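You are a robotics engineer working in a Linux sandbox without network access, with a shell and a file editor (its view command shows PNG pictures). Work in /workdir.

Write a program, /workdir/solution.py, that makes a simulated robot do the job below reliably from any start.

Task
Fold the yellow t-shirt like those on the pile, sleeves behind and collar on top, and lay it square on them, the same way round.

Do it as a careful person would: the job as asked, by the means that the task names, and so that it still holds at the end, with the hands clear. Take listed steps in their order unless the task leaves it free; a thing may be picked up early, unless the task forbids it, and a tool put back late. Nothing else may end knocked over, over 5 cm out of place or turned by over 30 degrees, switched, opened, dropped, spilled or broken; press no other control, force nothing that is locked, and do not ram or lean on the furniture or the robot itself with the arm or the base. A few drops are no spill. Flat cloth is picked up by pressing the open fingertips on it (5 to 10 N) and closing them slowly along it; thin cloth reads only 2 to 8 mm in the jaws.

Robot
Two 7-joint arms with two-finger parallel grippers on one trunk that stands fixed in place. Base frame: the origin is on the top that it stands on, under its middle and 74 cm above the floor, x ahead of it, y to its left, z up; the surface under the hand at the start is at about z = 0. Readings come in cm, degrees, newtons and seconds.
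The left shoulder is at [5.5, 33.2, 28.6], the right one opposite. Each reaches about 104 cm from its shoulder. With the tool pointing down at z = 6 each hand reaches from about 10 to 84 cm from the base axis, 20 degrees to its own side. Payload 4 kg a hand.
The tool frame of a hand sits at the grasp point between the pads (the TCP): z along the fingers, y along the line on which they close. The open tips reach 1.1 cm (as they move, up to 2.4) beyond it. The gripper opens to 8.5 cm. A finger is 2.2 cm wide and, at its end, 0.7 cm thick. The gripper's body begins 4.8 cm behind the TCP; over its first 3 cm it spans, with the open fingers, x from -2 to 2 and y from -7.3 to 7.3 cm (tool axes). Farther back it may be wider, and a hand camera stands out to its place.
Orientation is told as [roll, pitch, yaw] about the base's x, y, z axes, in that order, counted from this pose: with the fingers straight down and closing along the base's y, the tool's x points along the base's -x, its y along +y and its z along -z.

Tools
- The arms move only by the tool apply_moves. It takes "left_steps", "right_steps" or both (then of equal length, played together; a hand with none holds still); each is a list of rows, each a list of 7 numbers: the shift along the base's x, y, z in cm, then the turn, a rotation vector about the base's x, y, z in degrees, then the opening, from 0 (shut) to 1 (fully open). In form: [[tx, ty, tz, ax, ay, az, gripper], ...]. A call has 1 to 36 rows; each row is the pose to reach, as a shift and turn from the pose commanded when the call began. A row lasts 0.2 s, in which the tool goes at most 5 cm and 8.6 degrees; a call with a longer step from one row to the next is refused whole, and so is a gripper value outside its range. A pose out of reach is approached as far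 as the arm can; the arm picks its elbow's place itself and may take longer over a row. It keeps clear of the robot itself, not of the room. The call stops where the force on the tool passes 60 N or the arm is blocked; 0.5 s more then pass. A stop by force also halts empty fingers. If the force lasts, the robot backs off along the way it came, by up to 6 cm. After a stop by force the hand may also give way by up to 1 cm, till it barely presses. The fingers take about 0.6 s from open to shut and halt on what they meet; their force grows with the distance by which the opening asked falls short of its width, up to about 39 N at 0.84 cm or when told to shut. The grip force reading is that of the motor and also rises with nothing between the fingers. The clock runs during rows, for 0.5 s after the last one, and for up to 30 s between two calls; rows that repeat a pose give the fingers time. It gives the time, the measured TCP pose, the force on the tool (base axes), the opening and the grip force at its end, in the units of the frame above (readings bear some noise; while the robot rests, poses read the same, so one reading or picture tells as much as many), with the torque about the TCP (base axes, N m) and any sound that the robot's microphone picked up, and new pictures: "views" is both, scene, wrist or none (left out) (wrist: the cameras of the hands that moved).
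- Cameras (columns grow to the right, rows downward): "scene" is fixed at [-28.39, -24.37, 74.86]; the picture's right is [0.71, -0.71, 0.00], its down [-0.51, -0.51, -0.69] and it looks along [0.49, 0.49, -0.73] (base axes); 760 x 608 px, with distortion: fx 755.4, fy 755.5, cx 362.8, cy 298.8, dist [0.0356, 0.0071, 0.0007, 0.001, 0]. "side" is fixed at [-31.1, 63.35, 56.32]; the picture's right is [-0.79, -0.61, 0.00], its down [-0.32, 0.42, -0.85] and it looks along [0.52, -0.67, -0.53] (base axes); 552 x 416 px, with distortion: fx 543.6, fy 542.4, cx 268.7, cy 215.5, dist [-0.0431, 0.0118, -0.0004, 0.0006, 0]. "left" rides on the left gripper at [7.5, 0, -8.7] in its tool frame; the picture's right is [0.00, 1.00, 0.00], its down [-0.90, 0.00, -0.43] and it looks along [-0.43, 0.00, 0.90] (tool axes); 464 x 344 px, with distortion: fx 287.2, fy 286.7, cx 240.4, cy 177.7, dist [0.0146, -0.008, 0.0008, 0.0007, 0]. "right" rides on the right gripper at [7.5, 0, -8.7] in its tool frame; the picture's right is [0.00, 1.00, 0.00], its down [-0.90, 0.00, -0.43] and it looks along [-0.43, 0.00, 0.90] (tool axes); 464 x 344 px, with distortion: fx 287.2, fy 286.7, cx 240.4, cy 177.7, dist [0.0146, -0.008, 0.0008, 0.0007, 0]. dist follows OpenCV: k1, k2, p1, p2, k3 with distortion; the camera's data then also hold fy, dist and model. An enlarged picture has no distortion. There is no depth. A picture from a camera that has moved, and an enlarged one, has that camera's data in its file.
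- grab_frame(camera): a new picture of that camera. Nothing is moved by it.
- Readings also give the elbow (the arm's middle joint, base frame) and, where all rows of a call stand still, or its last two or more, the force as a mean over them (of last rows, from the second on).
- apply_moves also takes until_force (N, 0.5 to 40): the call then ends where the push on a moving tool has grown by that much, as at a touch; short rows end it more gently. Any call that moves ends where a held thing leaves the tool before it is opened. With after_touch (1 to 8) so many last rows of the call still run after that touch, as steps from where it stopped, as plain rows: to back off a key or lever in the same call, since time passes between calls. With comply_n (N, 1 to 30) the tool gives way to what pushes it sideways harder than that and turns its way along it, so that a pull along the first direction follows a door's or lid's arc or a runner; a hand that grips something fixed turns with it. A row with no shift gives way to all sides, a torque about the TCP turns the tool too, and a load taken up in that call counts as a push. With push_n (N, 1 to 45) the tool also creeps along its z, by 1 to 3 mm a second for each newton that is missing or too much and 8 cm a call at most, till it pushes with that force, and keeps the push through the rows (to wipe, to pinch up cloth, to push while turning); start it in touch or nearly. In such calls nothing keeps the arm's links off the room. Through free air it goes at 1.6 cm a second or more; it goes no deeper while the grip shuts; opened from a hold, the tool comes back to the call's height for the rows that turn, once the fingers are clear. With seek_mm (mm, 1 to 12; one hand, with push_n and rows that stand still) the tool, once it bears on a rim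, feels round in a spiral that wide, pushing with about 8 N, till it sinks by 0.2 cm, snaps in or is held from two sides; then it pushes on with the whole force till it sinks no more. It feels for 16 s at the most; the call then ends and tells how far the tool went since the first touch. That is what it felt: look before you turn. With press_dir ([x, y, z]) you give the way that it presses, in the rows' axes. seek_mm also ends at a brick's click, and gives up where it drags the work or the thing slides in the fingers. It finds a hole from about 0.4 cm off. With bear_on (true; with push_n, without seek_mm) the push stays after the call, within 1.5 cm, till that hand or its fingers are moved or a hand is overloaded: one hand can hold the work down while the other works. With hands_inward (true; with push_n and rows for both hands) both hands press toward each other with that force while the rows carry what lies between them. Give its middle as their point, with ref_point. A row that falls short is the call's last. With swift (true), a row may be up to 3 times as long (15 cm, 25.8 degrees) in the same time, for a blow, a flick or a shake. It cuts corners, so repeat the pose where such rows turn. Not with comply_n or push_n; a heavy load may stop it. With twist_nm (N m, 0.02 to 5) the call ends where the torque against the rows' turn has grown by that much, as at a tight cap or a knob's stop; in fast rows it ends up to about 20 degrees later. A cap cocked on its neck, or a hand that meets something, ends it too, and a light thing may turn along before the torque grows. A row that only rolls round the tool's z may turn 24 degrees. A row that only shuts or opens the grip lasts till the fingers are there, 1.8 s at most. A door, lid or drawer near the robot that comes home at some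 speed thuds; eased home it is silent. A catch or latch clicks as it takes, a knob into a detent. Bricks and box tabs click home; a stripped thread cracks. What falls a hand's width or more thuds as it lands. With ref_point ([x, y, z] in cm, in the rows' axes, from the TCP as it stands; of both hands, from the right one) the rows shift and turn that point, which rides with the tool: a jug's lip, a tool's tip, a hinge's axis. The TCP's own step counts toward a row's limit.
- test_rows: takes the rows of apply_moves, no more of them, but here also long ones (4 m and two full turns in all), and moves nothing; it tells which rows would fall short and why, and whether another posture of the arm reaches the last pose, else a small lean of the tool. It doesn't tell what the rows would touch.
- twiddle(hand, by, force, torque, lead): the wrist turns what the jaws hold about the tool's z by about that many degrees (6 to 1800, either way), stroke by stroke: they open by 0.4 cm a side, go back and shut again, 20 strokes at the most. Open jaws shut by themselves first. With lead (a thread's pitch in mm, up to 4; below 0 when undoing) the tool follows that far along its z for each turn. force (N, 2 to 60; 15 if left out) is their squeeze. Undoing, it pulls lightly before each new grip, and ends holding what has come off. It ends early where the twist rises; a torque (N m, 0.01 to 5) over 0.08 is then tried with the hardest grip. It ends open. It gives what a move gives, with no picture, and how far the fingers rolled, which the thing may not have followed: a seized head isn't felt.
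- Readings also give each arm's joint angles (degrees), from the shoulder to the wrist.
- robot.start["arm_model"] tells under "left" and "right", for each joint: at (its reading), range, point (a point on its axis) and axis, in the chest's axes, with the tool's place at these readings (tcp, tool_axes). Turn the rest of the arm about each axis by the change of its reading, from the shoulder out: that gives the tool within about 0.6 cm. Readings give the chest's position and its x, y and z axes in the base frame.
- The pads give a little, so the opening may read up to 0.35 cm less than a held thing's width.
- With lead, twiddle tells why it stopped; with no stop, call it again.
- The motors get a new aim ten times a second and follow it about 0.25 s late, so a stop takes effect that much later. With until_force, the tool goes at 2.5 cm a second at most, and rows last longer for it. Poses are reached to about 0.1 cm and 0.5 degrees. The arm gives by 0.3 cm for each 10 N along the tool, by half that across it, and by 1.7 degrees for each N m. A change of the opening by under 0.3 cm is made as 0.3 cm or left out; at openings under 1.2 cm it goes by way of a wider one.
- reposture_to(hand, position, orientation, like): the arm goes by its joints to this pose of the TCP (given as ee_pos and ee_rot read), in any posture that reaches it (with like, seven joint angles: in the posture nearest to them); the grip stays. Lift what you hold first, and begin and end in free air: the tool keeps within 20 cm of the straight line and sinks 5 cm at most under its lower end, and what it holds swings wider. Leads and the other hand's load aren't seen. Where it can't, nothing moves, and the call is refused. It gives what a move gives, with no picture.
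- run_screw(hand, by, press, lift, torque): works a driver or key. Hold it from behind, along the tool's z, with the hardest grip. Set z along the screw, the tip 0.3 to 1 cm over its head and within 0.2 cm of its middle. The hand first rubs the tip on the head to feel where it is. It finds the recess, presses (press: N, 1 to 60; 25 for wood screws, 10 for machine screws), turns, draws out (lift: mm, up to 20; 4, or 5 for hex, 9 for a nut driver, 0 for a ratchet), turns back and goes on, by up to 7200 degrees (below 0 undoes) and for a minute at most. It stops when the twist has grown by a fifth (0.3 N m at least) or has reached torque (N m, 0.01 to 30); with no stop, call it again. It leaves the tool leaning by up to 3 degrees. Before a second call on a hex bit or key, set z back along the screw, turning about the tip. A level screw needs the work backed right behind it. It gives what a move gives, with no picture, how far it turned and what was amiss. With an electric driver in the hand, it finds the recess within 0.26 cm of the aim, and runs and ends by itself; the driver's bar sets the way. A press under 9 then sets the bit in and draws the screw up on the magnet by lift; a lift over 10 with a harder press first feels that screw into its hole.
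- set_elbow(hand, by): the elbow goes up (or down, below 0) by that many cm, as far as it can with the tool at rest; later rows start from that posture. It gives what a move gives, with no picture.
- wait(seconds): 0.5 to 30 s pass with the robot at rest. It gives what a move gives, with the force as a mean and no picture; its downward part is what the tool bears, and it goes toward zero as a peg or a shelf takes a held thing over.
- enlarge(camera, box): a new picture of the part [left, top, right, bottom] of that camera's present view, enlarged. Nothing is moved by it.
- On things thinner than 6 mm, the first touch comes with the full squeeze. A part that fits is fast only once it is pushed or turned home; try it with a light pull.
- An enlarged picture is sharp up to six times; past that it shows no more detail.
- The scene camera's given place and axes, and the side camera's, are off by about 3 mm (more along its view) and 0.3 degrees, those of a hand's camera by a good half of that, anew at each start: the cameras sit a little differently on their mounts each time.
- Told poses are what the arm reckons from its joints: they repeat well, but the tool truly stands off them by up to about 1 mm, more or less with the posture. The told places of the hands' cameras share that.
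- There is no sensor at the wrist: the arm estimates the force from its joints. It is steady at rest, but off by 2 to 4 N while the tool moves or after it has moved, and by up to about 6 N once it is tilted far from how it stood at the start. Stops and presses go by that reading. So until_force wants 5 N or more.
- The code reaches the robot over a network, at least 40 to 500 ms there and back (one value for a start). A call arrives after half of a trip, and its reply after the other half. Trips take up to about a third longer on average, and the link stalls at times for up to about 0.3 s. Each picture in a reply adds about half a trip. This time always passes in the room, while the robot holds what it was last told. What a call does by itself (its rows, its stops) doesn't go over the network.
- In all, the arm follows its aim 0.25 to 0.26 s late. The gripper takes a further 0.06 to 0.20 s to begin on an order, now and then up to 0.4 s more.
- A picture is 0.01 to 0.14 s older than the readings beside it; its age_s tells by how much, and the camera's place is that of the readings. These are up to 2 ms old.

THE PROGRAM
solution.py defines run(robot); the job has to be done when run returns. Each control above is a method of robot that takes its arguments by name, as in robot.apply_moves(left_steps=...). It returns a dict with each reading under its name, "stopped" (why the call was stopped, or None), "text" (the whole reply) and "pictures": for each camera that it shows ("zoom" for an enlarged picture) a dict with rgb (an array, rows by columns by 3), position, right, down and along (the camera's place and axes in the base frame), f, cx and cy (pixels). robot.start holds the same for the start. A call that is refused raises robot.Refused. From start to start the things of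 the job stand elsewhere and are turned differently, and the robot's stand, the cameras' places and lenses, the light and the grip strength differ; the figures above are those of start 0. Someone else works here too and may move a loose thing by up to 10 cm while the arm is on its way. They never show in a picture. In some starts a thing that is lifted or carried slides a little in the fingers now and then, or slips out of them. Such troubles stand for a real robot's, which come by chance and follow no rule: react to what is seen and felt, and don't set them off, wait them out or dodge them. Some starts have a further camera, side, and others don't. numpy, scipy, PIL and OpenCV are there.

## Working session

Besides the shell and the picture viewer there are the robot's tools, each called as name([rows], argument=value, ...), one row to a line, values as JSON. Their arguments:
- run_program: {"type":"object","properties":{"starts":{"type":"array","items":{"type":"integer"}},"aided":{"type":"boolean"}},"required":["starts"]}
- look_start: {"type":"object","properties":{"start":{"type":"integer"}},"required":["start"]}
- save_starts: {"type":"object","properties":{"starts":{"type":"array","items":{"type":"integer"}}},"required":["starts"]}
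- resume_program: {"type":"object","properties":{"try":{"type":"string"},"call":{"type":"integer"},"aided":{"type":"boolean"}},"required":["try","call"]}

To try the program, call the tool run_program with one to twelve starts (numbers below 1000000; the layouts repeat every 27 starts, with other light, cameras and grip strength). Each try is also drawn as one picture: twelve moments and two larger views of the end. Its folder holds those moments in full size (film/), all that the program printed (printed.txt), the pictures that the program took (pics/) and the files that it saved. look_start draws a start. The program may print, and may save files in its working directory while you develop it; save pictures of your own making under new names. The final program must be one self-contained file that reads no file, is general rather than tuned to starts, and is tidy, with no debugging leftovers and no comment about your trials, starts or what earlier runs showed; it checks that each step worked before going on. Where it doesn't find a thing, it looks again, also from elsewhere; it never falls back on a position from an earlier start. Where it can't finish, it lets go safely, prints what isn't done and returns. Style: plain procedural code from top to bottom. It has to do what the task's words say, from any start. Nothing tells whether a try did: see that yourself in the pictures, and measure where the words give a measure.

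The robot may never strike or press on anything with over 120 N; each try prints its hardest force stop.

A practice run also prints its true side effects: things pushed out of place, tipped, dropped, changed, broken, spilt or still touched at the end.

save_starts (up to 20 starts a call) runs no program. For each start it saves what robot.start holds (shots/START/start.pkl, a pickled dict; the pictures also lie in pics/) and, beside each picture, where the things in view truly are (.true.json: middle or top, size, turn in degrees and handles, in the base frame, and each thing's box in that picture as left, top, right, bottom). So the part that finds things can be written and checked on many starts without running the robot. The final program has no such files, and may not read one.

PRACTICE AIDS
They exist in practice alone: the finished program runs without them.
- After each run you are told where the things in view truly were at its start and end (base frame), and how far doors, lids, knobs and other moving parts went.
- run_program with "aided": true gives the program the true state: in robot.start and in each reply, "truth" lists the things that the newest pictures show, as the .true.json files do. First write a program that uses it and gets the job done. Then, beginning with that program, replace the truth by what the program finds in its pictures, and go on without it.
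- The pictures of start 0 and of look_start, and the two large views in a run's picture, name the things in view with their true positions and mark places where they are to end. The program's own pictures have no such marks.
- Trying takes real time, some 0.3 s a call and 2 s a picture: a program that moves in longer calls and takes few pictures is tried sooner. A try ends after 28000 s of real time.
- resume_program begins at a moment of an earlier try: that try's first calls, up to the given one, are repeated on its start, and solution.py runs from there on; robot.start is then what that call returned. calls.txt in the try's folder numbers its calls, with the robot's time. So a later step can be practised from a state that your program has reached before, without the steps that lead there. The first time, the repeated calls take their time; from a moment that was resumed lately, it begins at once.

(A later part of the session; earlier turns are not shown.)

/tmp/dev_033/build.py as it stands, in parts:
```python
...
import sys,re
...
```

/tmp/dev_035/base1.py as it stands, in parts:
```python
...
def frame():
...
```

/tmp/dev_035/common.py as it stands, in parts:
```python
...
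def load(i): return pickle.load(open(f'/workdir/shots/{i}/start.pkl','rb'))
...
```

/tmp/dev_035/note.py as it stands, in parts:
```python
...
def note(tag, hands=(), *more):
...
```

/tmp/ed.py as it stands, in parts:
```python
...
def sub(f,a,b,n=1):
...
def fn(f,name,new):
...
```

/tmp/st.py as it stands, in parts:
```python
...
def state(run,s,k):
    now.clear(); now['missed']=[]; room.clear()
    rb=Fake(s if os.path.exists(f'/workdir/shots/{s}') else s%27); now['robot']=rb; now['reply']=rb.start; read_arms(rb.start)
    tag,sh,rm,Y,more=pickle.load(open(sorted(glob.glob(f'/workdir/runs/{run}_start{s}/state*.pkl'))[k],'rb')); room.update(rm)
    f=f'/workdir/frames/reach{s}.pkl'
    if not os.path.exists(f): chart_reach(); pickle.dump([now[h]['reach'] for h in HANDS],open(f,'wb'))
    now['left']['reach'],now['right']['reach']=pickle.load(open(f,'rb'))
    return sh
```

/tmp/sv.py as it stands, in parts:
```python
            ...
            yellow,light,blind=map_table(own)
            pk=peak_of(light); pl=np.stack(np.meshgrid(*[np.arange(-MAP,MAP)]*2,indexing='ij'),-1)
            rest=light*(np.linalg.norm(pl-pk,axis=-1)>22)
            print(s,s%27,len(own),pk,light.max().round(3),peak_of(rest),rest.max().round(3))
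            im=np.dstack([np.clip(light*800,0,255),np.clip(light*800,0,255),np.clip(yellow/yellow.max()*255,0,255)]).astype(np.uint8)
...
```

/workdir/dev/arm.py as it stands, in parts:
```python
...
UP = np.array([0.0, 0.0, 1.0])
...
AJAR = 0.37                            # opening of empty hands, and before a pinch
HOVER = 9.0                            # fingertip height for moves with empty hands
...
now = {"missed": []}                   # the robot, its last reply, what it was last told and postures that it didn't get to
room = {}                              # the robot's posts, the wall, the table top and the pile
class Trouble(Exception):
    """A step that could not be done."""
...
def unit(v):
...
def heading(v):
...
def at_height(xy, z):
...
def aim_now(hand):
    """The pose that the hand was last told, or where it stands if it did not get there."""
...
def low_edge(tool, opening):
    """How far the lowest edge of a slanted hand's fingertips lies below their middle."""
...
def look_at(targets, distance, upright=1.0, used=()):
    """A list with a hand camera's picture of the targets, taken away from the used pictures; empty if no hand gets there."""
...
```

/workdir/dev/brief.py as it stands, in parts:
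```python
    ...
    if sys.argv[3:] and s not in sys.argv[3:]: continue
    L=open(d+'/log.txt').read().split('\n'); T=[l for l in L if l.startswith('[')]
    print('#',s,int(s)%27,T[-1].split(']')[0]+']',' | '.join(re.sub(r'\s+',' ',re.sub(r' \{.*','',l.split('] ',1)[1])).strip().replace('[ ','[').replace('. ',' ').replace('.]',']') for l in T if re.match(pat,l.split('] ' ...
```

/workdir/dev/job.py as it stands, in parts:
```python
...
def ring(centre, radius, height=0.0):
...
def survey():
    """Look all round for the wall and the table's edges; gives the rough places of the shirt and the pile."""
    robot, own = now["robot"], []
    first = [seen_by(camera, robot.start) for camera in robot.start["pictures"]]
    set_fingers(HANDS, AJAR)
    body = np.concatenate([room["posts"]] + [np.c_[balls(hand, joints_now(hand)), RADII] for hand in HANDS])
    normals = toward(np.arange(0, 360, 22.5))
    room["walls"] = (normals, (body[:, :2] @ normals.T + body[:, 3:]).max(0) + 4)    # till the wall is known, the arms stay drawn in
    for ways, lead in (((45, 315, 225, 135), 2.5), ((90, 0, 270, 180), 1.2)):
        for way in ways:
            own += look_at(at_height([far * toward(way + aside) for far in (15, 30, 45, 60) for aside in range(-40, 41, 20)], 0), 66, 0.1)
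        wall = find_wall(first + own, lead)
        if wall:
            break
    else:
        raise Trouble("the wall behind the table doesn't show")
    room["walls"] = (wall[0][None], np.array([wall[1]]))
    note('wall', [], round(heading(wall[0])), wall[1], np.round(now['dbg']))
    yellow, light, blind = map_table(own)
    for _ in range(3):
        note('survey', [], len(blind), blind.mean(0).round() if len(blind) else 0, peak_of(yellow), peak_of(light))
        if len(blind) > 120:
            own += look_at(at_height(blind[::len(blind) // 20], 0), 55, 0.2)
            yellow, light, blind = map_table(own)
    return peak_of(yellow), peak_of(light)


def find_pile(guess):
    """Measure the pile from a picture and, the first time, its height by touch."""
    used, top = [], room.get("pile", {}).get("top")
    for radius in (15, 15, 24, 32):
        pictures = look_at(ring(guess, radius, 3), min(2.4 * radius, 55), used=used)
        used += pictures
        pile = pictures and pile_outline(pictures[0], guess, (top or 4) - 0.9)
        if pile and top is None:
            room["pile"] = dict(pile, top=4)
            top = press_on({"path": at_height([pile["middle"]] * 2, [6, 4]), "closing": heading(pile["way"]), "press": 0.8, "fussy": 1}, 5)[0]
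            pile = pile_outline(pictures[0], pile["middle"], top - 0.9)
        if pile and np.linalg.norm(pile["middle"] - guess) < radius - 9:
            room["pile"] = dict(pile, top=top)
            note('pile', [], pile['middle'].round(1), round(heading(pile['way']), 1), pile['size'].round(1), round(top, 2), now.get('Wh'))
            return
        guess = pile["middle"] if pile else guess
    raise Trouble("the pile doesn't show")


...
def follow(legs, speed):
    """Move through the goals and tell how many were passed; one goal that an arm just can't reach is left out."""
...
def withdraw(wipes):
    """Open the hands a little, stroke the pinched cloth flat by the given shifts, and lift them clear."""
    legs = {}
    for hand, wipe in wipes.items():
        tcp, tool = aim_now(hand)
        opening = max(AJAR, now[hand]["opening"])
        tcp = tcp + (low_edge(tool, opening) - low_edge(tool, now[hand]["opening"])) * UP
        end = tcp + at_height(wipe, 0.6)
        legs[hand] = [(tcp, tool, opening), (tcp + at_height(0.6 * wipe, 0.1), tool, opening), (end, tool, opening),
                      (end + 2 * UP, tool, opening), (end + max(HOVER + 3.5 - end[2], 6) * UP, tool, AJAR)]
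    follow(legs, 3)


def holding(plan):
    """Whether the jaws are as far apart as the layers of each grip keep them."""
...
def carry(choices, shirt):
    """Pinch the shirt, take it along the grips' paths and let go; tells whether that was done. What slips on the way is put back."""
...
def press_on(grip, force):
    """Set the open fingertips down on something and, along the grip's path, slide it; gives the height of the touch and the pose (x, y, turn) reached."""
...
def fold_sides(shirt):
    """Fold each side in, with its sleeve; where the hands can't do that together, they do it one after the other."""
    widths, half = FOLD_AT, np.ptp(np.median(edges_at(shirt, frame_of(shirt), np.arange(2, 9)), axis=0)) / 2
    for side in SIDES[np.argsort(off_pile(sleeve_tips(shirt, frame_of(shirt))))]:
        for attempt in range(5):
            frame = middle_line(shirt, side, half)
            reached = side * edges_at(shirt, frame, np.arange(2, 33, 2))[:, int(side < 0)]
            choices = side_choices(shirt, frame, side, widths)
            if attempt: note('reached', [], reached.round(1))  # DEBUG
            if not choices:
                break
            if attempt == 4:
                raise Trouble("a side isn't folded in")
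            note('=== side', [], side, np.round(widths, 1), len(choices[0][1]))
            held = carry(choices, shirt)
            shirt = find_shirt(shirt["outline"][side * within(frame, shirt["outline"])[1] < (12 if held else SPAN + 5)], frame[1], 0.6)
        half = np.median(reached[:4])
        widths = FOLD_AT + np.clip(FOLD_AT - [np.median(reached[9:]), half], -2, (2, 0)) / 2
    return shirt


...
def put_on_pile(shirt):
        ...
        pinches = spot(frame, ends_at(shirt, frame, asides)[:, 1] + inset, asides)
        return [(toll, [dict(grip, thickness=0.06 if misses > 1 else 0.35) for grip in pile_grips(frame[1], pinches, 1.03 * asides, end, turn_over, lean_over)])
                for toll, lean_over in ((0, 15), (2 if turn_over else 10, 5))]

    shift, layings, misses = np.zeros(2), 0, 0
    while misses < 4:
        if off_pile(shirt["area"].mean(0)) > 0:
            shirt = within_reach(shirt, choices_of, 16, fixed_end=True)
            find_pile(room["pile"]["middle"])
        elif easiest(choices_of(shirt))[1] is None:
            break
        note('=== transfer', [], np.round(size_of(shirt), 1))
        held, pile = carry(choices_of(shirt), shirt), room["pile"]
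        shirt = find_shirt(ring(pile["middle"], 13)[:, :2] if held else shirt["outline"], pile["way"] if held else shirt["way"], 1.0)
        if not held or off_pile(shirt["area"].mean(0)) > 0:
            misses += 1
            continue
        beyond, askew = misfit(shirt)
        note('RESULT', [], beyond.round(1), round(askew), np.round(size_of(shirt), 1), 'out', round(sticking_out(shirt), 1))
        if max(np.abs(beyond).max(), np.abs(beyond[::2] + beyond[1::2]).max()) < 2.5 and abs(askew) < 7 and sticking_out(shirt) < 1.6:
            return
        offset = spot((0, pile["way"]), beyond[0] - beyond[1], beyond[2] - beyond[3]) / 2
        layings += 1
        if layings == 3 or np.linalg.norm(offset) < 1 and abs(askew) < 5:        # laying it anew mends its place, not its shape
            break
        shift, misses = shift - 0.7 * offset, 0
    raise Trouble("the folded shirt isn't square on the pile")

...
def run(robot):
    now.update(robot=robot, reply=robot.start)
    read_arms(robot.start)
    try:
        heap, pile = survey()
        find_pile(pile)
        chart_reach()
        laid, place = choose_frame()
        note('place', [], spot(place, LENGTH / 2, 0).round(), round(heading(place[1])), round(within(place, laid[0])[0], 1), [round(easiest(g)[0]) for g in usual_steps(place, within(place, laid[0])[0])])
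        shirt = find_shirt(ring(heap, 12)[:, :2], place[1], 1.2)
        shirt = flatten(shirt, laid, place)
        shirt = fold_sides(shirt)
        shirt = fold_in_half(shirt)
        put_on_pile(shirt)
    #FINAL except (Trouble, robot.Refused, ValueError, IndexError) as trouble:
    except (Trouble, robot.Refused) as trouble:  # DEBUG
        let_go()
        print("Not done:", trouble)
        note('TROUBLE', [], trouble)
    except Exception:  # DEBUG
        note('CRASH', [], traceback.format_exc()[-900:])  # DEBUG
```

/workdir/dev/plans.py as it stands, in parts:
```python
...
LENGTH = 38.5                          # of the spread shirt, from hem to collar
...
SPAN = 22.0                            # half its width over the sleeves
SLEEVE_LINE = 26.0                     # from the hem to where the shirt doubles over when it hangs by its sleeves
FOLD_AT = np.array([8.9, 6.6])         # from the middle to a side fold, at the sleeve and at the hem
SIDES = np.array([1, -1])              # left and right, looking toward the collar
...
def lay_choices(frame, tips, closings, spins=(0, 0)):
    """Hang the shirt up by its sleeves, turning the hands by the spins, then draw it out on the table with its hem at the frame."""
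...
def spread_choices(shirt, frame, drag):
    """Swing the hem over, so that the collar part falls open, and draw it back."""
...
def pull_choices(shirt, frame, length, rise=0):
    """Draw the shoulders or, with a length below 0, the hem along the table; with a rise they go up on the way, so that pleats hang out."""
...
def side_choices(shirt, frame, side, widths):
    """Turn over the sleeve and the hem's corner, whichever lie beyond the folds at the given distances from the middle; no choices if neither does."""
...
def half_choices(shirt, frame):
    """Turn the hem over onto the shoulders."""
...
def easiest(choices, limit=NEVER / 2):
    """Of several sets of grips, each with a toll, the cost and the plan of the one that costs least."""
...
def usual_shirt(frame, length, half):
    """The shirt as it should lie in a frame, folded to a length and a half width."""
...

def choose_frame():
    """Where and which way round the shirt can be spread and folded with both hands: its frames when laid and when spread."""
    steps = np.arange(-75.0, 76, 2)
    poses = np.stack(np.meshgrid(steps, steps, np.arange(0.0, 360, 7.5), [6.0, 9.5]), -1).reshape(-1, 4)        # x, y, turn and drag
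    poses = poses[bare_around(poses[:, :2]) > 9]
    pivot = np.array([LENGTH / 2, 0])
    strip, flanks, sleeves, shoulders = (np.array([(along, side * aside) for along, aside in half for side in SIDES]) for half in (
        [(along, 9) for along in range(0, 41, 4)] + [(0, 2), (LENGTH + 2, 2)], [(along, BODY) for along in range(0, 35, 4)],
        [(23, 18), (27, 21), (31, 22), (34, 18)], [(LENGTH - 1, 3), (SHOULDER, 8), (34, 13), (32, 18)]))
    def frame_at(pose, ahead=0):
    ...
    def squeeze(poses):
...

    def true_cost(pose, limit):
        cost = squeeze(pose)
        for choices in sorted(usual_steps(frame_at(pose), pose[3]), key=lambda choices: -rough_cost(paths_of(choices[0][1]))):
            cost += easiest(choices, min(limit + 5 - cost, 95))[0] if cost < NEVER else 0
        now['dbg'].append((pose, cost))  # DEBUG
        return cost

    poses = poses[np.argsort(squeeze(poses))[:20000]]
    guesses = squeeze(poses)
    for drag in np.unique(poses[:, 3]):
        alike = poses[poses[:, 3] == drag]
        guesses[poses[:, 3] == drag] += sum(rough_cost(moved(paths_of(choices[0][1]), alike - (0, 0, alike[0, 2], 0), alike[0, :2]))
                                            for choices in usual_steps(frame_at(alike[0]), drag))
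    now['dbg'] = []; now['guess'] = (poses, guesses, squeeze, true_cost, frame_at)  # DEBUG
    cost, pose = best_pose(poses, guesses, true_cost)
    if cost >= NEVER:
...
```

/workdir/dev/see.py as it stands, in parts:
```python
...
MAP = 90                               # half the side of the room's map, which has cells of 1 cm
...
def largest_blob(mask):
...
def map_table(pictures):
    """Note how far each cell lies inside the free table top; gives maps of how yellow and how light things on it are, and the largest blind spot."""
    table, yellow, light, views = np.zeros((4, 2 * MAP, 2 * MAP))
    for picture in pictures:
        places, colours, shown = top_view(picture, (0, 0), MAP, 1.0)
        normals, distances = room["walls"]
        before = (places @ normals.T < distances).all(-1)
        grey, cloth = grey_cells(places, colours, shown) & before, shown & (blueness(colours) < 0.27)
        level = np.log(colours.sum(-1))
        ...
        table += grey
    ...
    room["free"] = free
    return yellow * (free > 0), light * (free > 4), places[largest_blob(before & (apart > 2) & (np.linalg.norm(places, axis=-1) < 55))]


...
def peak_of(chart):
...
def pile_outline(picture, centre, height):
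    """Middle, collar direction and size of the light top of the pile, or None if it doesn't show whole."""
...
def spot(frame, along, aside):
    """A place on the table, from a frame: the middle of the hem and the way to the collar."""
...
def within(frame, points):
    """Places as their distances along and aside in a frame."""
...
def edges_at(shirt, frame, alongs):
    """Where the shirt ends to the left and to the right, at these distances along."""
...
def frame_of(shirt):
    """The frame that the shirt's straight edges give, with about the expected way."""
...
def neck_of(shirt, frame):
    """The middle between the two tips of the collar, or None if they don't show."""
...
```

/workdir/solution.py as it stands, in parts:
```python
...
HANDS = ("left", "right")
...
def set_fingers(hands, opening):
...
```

View /workdir/dev/v.png

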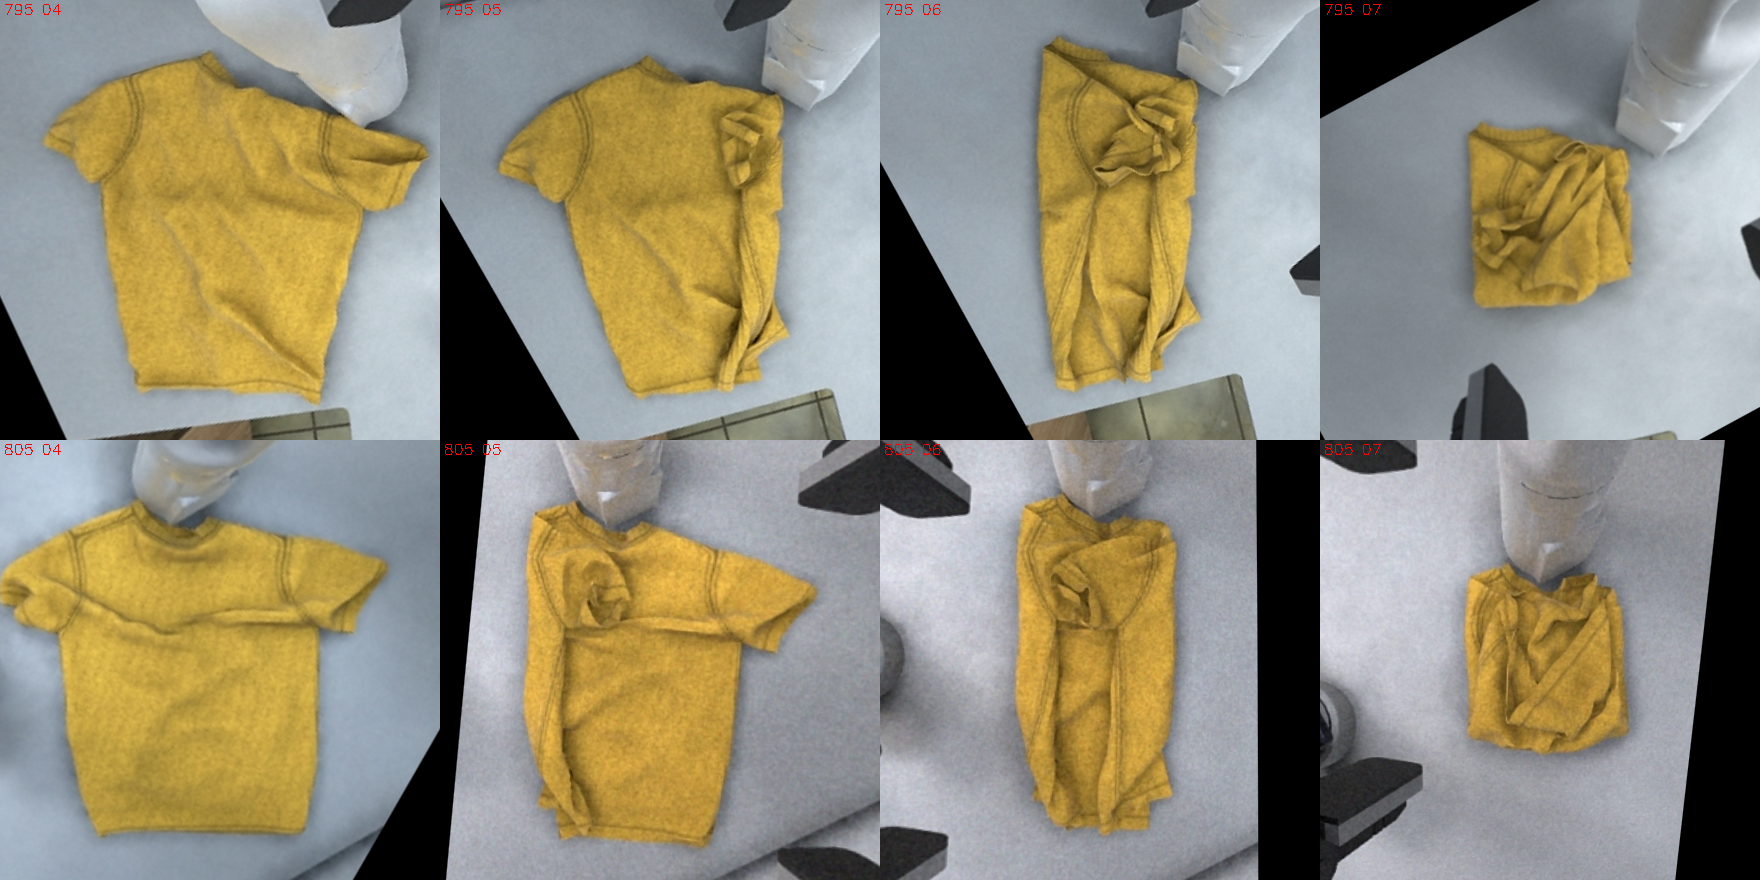

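```bash
cd /workdir && export OMP_NUM_THREADS=1 OPENBLAS_NUM_THREADS=1 && cp -r dev /tmp/dev_036 && cat /tmp/ed.py && cat > /tmp/e40.py <<'E'
import sys; sys.path.insert(0,'/tmp')
from ed import *
fn('see','peak_of','''def peaks_of(chart):
    """The places of a map's four highest peaks, the highest first."""
    cells = np.argwhere(chart == ndimage.maximum_filter(chart, 25))
    return cells[np.argsort(-chart[tuple(cells.T)])[:4]] - float(MAP)
''')
sub('see','''    return yellow * (free > 0), light * (free > 4), places[largest_blob(before & (apart > 2) & (np.linalg.norm(places, axis=-1) < 55))]''',
'''    out = np.linalg.norm(places, axis=-1)
    return yellow * (free > 0) * (out < 80), light * (free > 4) * (out < 70), places[largest_blob(before & (apart > 2) & (out < 55))]''')
sub('job','''gives the rough places of the shirt and the pile."""''','''gives the rough place of the shirt and some likely ones of the pile."""''')
sub('job','peak_of(yellow), peak_of(light))','peaks_of(yellow)[0], peaks_of(light).tolist())')
sub('job','return peak_of(yellow), peak_of(light)','return peaks_of(yellow)[0], peaks_of(light)')
fn('job','find_pile','''def find_pile(guesses):
    """Measure the pile, near one of the guesses, from a picture and, the first time, its height by touch."""
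    known_top, used = room.get("pile", {}).get("top"), []
    for radii in ((15, 15), (24, 32)):
        for guess in guesses:
            top = known_top
            for radius in radii:
                pictures = look_at(ring(guess, radius, 3), min(2.4 * radius, 55), used=used)
                used += pictures
                pile = pictures and pile_outline(pictures[0], guess, (top or 4) - 0.9)
                if pile and top is None:
                    room["pile"] = dict(pile, top=4)
                    top = press_on({"path": at_height([pile["middle"]] * 2, [6, 4]), "closing": heading(pile["way"]), "press": 0.8, "fussy": 1}, 5)[0]
                    pile = pile_outline(pictures[0], pile["middle"], top - 0.9)
                if pile and top > 1.5 and np.linalg.norm(pile["middle"] - guess) < radius - 9:
                    room["pile"] = dict(pile, top=top)
                    note('pile', [], pile['middle'].round(1), round(heading(pile['way']), 1), pile['size'].round(1), round(top, 2), now.get('Wh'))
                    return
                guess = pile["middle"] if pile else guess
    raise Trouble("the pile doesn't show")
''')
sub('job','find_pile(room["pile"]["middle"])','find_pile([room["pile"]["middle"]])')
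sub('job','''        heap, pile = survey()
        find_pile(pile)''','''        heap, piles = survey()
        find_pile(piles)''')
sub('job','''    follow(legs, 3)


def holding''','''    if follow(legs, 3) < 5:
        for hand in legs:
            tcp, tool = aim_now(hand)
            follow({hand: [(tcp + rise * UP - 2 * at_height(tool[:2, 2], 0), tool, AJAR) for rise in (3, max(HOVER + 3.5 - tcp[2], 3))]}, 3)


def holding''')
sub('job','abs(askew) < 7 and','abs(askew) < 10 and')
E
python /tmp/e40.py; cat > /tmp/t30.py <<'E'
import sys; sys.path.insert(0,'/tmp')
from st import *
import plans
def usual_steps(frame, drag):
    laid, short = (spot(frame, drag, 0), frame[1]), max(6 - drag, 0)
    spread = (spot(frame, -short, 0), frame[1])
    return [spread_choices(usual_shirt(laid, SLEEVE_LINE, SPAN), laid, drag + short),
            lay_choices(laid, spot(laid, 7, SIDES * 10), [heading(frame[1])] * 2)[:2],
            half_choices(usual_shirt(frame, LENGTH, FOLD_AT[1]), frame),
            *(side_choices(usual_shirt(frame, LENGTH, SPAN), frame, side, FOLD_AT) for side in SIDES)]+[pull_choices(usual_shirt(spread, LENGTH, SPAN), spread, short)] * int(short > 0)
state('036',795,3)
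src=open('/workdir/dev/plans.py').read(); a=src.index('def choose_frame'); b=src.index('    poses = poses[np.argsort(squeeze(poses))')
exec(src[a:b]+'    return squeeze, frame_at\n'); squeeze,frame_at=choose_frame()
t=time.time(); res=[]
for x,y,h in eval(sys.argv[1]):
    for drag in (6,2.5):
        pose=np.array([x,y,h,drag],float); sq=squeeze(pose)-(drag-6)/2
        if sq>130: continue
        c=[]
        for g in usual_steps(frame_at(pose),drag):
            c.append(round(easiest(g,120)[0]))
            if c[-1]>=1000: break
        res.append((sq+sum(c),pose.tolist(),round(sq),c))
for r in sorted(res)[:14]: print(round(r[0]),r[1:])
print(len(res),time.time()-t)
E
timeout 280 python /tmp/t30.py "[(-17,33,37.5)]+[(x,y,h) for x in (21,23,25) for y in (-1,1,3,5) for h in (-150,-142.5,-135,-127.5)]"
```

```text
import re,os
os.chdir('/workdir')
def sub(f,a,b,n=1):
    t=open(f'dev/{f}.py').read(); assert t.count(a)>=1,(f,a); open(f'dev/{f}.py','w').write(t.replace(a,b) if n==0 else t.replace(a,b,n))
def fn(f,name,new):
    t=open(f'dev/{f}.py').read(); m=re.search(r'^def '+name+r'\(.*?(?=^def |^# -----|^exec|\Z)',t,re.S|re.M); assert m,name
    open(f'dev/{f}.py','w').write(t[:m.start()]+(new.strip('\n')+'\n\n\n' if new else '')+t[m.end():])
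190 ([-17.0, 33.0, 37.5, 6.0], 37, [54, 13, 26, 27, 33])
267 ([23.0, -1.0, -142.5, 6.0], 120, [15, 30, 38, 4, 60])
303 ([21.0, -1.0, -150.0, 6.0], 125, [23, 32, 34, 19, 70])
313 ([21.0, 1.0, -142.5, 6.0], 116, [27, 19, 63, 16, 72])
1101 ([25.0, 5.0, -150.0, 2.5], 101, [1000])
1130 ([21.0, -1.0, -142.5, 6.0], 110, [20, 1000])
1142 ([23.0, -1.0, -150.0, 6.0], 124, [18, 1000])
1143 ([23.0, 1.0, -142.5, 6.0], 118, [14, 11, 1000])
1150 ([21.0, 1.0, -135.0, 6.0], 130, [20, 1000])
1152 ([25.0, 1.0, -142.5, 6.0], 128, [12, 12, 1000])
1157 ([21.0, 5.0, -150.0, 2.5], 92, [65, 1000])
1162 ([21.0, 1.0, -150.0, 6.0], 122, [28, 12, 1000])
1164 ([23.0, 1.0, -150.0, 6.0], 125, [25, 14, 1000])
1166 ([23.0, 5.0, -150.0, 2.5], 93, [73, 1000])
44 74.87795495986938
```

```bash
cd /workdir && export OMP_NUM_THREADS=1 OPENBLAS_NUM_THREADS=1 && cat > /tmp/e41.py <<'E'
import sys; sys.path.insert(0,'/tmp')
from ed import *
fn('job','withdraw','''def rising(tcp, tool, opening):
    """The goals that draw the fingers back out of the cloth and lift them clear."""
    back = tcp - 2.5 * tool[:, 2]
    return [(back, tool, opening), (back + max(HOVER + 3.5 - back[2], 4) * UP, tool, AJAR)]


def withdraw(wipes):
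    """Open the hands a little, stroke the pinched cloth flat by the given shifts, and lift them clear."""
    legs = {}
    for hand, wipe in wipes.items():
        tcp, tool = aim_now(hand)
        opening = max(AJAR, now[hand]["opening"])
        tcp = tcp + (low_edge(tool, opening) - low_edge(tool, now[hand]["opening"])) * UP
        legs[hand] = [(tcp + at_height(share * wipe, rise), tool, opening) for share, rise in ((0, 0), (0.6, 0.1), (1, 0.6))]
        legs[hand] += rising(*legs[hand][-1])
    if follow(legs, 3) < 5:
        for hand in legs:
            follow({hand: rising(*aim_now(hand), AJAR)}, 3)
''')
E
python /tmp/e41.py; cat > /tmp/t31.py <<'E'
import sys; sys.path.insert(0,'/tmp')
from st import *
import json
rows=[]
for d in sorted(glob.glob('/workdir/runs/03[356]_start*')):
    s=int(d.split('start')[-1]); 
    if s%27 in (12,22): continue
    T=open(d+'/log.txt').read(); fs=sorted(glob.glob(d+'/state*.pkl'))
    # index of looks
    k=0; cur=None; n=0
    L=T.split('\n'); looks=[i for i,l in enumerate(L) if re.search(r'\] shirt \d',l)]
    if len(looks)!=len(fs): continue
    sides=[i for i,l in enumerate(L) if '=== side' in l]
    if len(sides)!=2: continue
    for n,i in enumerate(sides):
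        m=re.search(r'=== side (-?1) \[\s*([\d.]+)\s+([\d.]+)\s*\] (\d)',L[i]); side=int(m[1]); w=float(m[2]); wh=float(m[3])
        k=sum(j<i for j in looks)-1
        tag,sh,rm,Y,more=pickle.load(open(fs[k],'rb')); room.update(rm); fr=frame_of(sh)
        if n==0: half=np.ptp(np.median(edges_at(sh,fr,np.arange(2,9)),axis=0))/2
        edge=np.median(edges_at(sh,fr,np.arange(2,9))[:,int(side>0)]); f2=(spot(fr,0,edge+side*half),fr[1]); nk=neck_of(sh,f2); f2=f2 if nk is None else (f2[0],unit(nk-f2[0]))
        pl=[l for l in L[i:looks[k+1]] if '] plan' in l][-1]; P=eval(pl[pl.index('{'):]); P=sorted(P.values(),key=lambda p:-within(f2,np.array(p[0][:2]))[0])
        al,asd=within(f2,np.array([p[0][:2] for p in P])); 
        r=re.search(r'reached \[([^\]]*)\]',' '.join(L[looks[k+1]:looks[k+1]+8]))[1]; r=np.array(r.split(),float)
        half=np.median(r[:4])
        body=np.median(side*edges_at(sh,f2,np.arange(12,20))[:,int(side<0)])
        rows.append((s,n,side,w,wh,al[0],side*asd[0],side*asd[-1],body,np.median(r[9:]),np.median(r[:4])))
R=np.array(rows); np.set_printoptions(precision=2,suppress=True,linewidth=150)
print(len(R),'mean',R.mean(0),'sd',R.std(0))
for name,y in (('sleeve',R[:,9]),('hem',R[:,10])):
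    X=np.c_[np.ones(len(R)),(R-R.mean(0))[:,[1,2,3,4,5,6,7,8]]]; c=np.linalg.lstsq(X,y,rcond=None)[0]
    se=np.sqrt(np.diag(np.linalg.inv(X.T@X)))*(y-X@c).std()
    print(name,'const n side w wh along aside hemaside body\n',c,'\n',se,'resid',(y-X@c).std(),'raw',y.std())
print(R[np.argsort(R[:,6])][::3])
E
python /tmp/t31.py
```

```text
44 mean [786.41   0.5    0.     9.19   6.54  27.85  20.29  13.28  14.31   8.17   7.12] sd [16.37  0.5   1.    0.35  0.14  1.17  1.8   0.67  0.39  0.73  0.78]
sleeve const n side w wh along aside hemaside body
 [ 8.17  0.58  0.03  0.57  1.66 -0.04  0.1  -0.13 -0.44] 
 [0.07 0.43 0.1  0.54 0.76 0.07 0.04 0.12 0.26] resid 0.45232476894581797 raw 0.7304334725703907
hem const n side w wh along aside hemaside body
 [ 7.12  0.88  0.17 -0.11  1.84  0.02  0.01 -0.03 -0.25] 
 [0.08 0.54 0.12 0.67 0.95 0.09 0.05 0.15 0.32] resid 0.5625075573050335 raw 0.781424154142733
[[786.     0.    -1.     8.9    6.6   24.68  15.64  13.62  13.73   8.3    6.75]
 [786.     1.     1.     9.2    6.5   30.57  16.53  13.05  14.28   8.     7.6 ]
 [791.     1.     1.     9.9    6.6   29.95  18.46  12.67  14.26   9.1    8.55]
 [780.     0.    -1.     8.9    6.6   27.35  18.79  13.92  14.85   7.4    6.4 ]
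 [796.     1.     1.     9.1    6.2   26.49  19.39  12.12  14.55   7.6    6.3 ]
 [756.     1.     1.     9.3    6.4   28.54  20.54  13.6   13.94   8.7    7.35]
 [757.     1.     1.     9.7    6.4   29.12  20.72  13.55  13.92   7.7    7.25]
 [799.     1.     1.     9.5    6.6   28.53  20.93  12.98  13.88   8.9    8.9 ]
 [801.     1.    -1.     9.7    6.6   28.    21.12  13.51  14.39   8.5    7.75]
 [802.     0.     1.     8.9    6.6   29.68  21.28  13.03  14.11   7.7    6.7 ]
 [793.     0.     1.     8.9    6.6   28.45  21.5   13.3   14.14   8.     7.75]
 [804.     0.    -1.     8.9    6.6   27.35  21.69  13.83  14.76   7.7    6.9 ]
 [770.     0.    -1.     8.9    6.6   27.44  21.84  14.16  15.08   7.2    6.2 ]
 [788.     1.    -1.     9.7    6.6   28.81  21.98  13.58  14.32   8.1    5.65]
 [800.     0.    -1.     8.9    6.6   28.13  22.07  13.99  14.98   8.2    6.95]]
```

```bash
cd /workdir && export OMP_NUM_THREADS=1 OPENBLAS_NUM_THREADS=1 && sed -i 's/pk=peak_of(light)/pk=peaks_of(light)[0]/; s/peak_of(rest),rest.max().round(3))/peaks_of(light).tolist(),peaks_of(yellow)[0])/' /tmp/sv.py && python /tmp/sv.py 036 && cat > /tmp/t32.py <<'E'
import sys; sys.path.insert(0,'/tmp')
from st import *
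import job
sh=state('036',803,7); now['t0']=time.time()
job.has_moved=lambda *a:False; job.seen_by=lambda *a:None
job.holding=lambda plan:True
set_fingers(HANDS,AJAR)
print(press_on({"path": at_height([room['pile']["middle"]] * 2, [6, 4]), "closing": 0, "press": 0.8, "fussy": 1}, 5))
sh=state('036',803,6); now['t0']=time.time(); set_fingers(HANDS,AJAR)
print(carry(half_choices(sh,frame_of(sh)),sh), now['reply']['left_ee_pos'],now['reply']['right_ee_pos'])
f=job.follow; n=[0]
def g(legs,speed):
    n[0]+=1; return 2 if n[0]==1 else f(legs,speed)
job.follow=g; withdraw({h:np.zeros(2) for h in HANDS}); print(n, now['reply']['left_ee_pos'],now['reply']['right_ee_pos'])
E
python /tmp/t32.py; python dev/build.py final && python -m py_compile solution.py && grep -n -E "time\.|traceback|dbg|DEBUG|FINAL|note\(|keep\(|peak_of" solution.py; python -m pyflakes solution.py 2>&1 | head; wc solution.py; awk 'length>150' solution.py | wc -l
```

```text
795 12 5 [ 35. -19.] 0.261 [[35.0, -19.0], [-5.0, -19.0], [-51.0, 47.0], [89.0, 53.0]] [ 12. -14.]
796 13 6 [ 48. -26.] 0.268 [[48.0, -26.0], [-6.0, -20.0], [-4.0, 16.0], [-50.0, 48.0]] [  9. -14.]
797 14 6 [24. -5.] 0.242 [[24.0, -5.0], [-23.0, 26.0], [-9.0, -10.0], [89.0, 63.0]] [-13.  12.]
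798 15 8 [ 41. -22.] 0.126 [[41.0, -22.0], [-8.0, -20.0], [4.0, 51.0], [19.0, 34.0]] [  4. -15.]
799 16 5 [27. -3.] 0.253 [[27.0, -3.0], [-22.0, 27.0], [58.0, -4.0], [27.0, 27.0]] [-18.  11.]
800 17 6 [26. -6.] 0.292 [[26.0, -6.0], [-1.0, -19.0], [-21.0, 26.0], [89.0, 54.0]] [-14.  10.]
801 18 5 [-19.  27.] 0.287 [[-19.0, 27.0], [7.0, 14.0], [-14.0, -37.0], [89.0, 52.0]] [ -7. -16.]
802 19 6 [ 27. -19.] 0.241 [[27.0, -19.0], [-5.0, -30.0], [24.0, 23.0], [53.0, -43.0]] [ 8. 14.]
803 20 9 [ 44. -25.] 0.269 [[44.0, -25.0], [-6.0, -23.0], [-14.0, 14.0], [-12.0, 64.0]] [  7. -15.]
804 21 6 [21. -5.] 0.287 [[21.0, -5.0], [-22.0, 27.0], [57.0, 0.0], [89.0, 66.0]] [-14.  12.]
805 22 6 [-11.  24.] 0.265 [[-11.0, 24.0], [-2.0, -17.0], [-17.0, -35.0], [8.0, -69.0]] [ 14. -13.]
806 23 6 [-22.  14.] 0.286 [[-22.0, 14.0], [6.0, 16.0], [7.0, -15.0], [-17.0, -31.0]] [-11. -13.]
(np.float64(0.0), array([ 44.03474447, -24.55051459,   0.        ]))
True [23.84, 12.28, 12.5] [36.33, 8.81, 12.5]
[3] [23.33, 11.4, 18.78] [36.72, 8.63, 18.96]
1536 lines
python3.13: No module named pyflakes
 1534 10645 83977 solution.py
7
```

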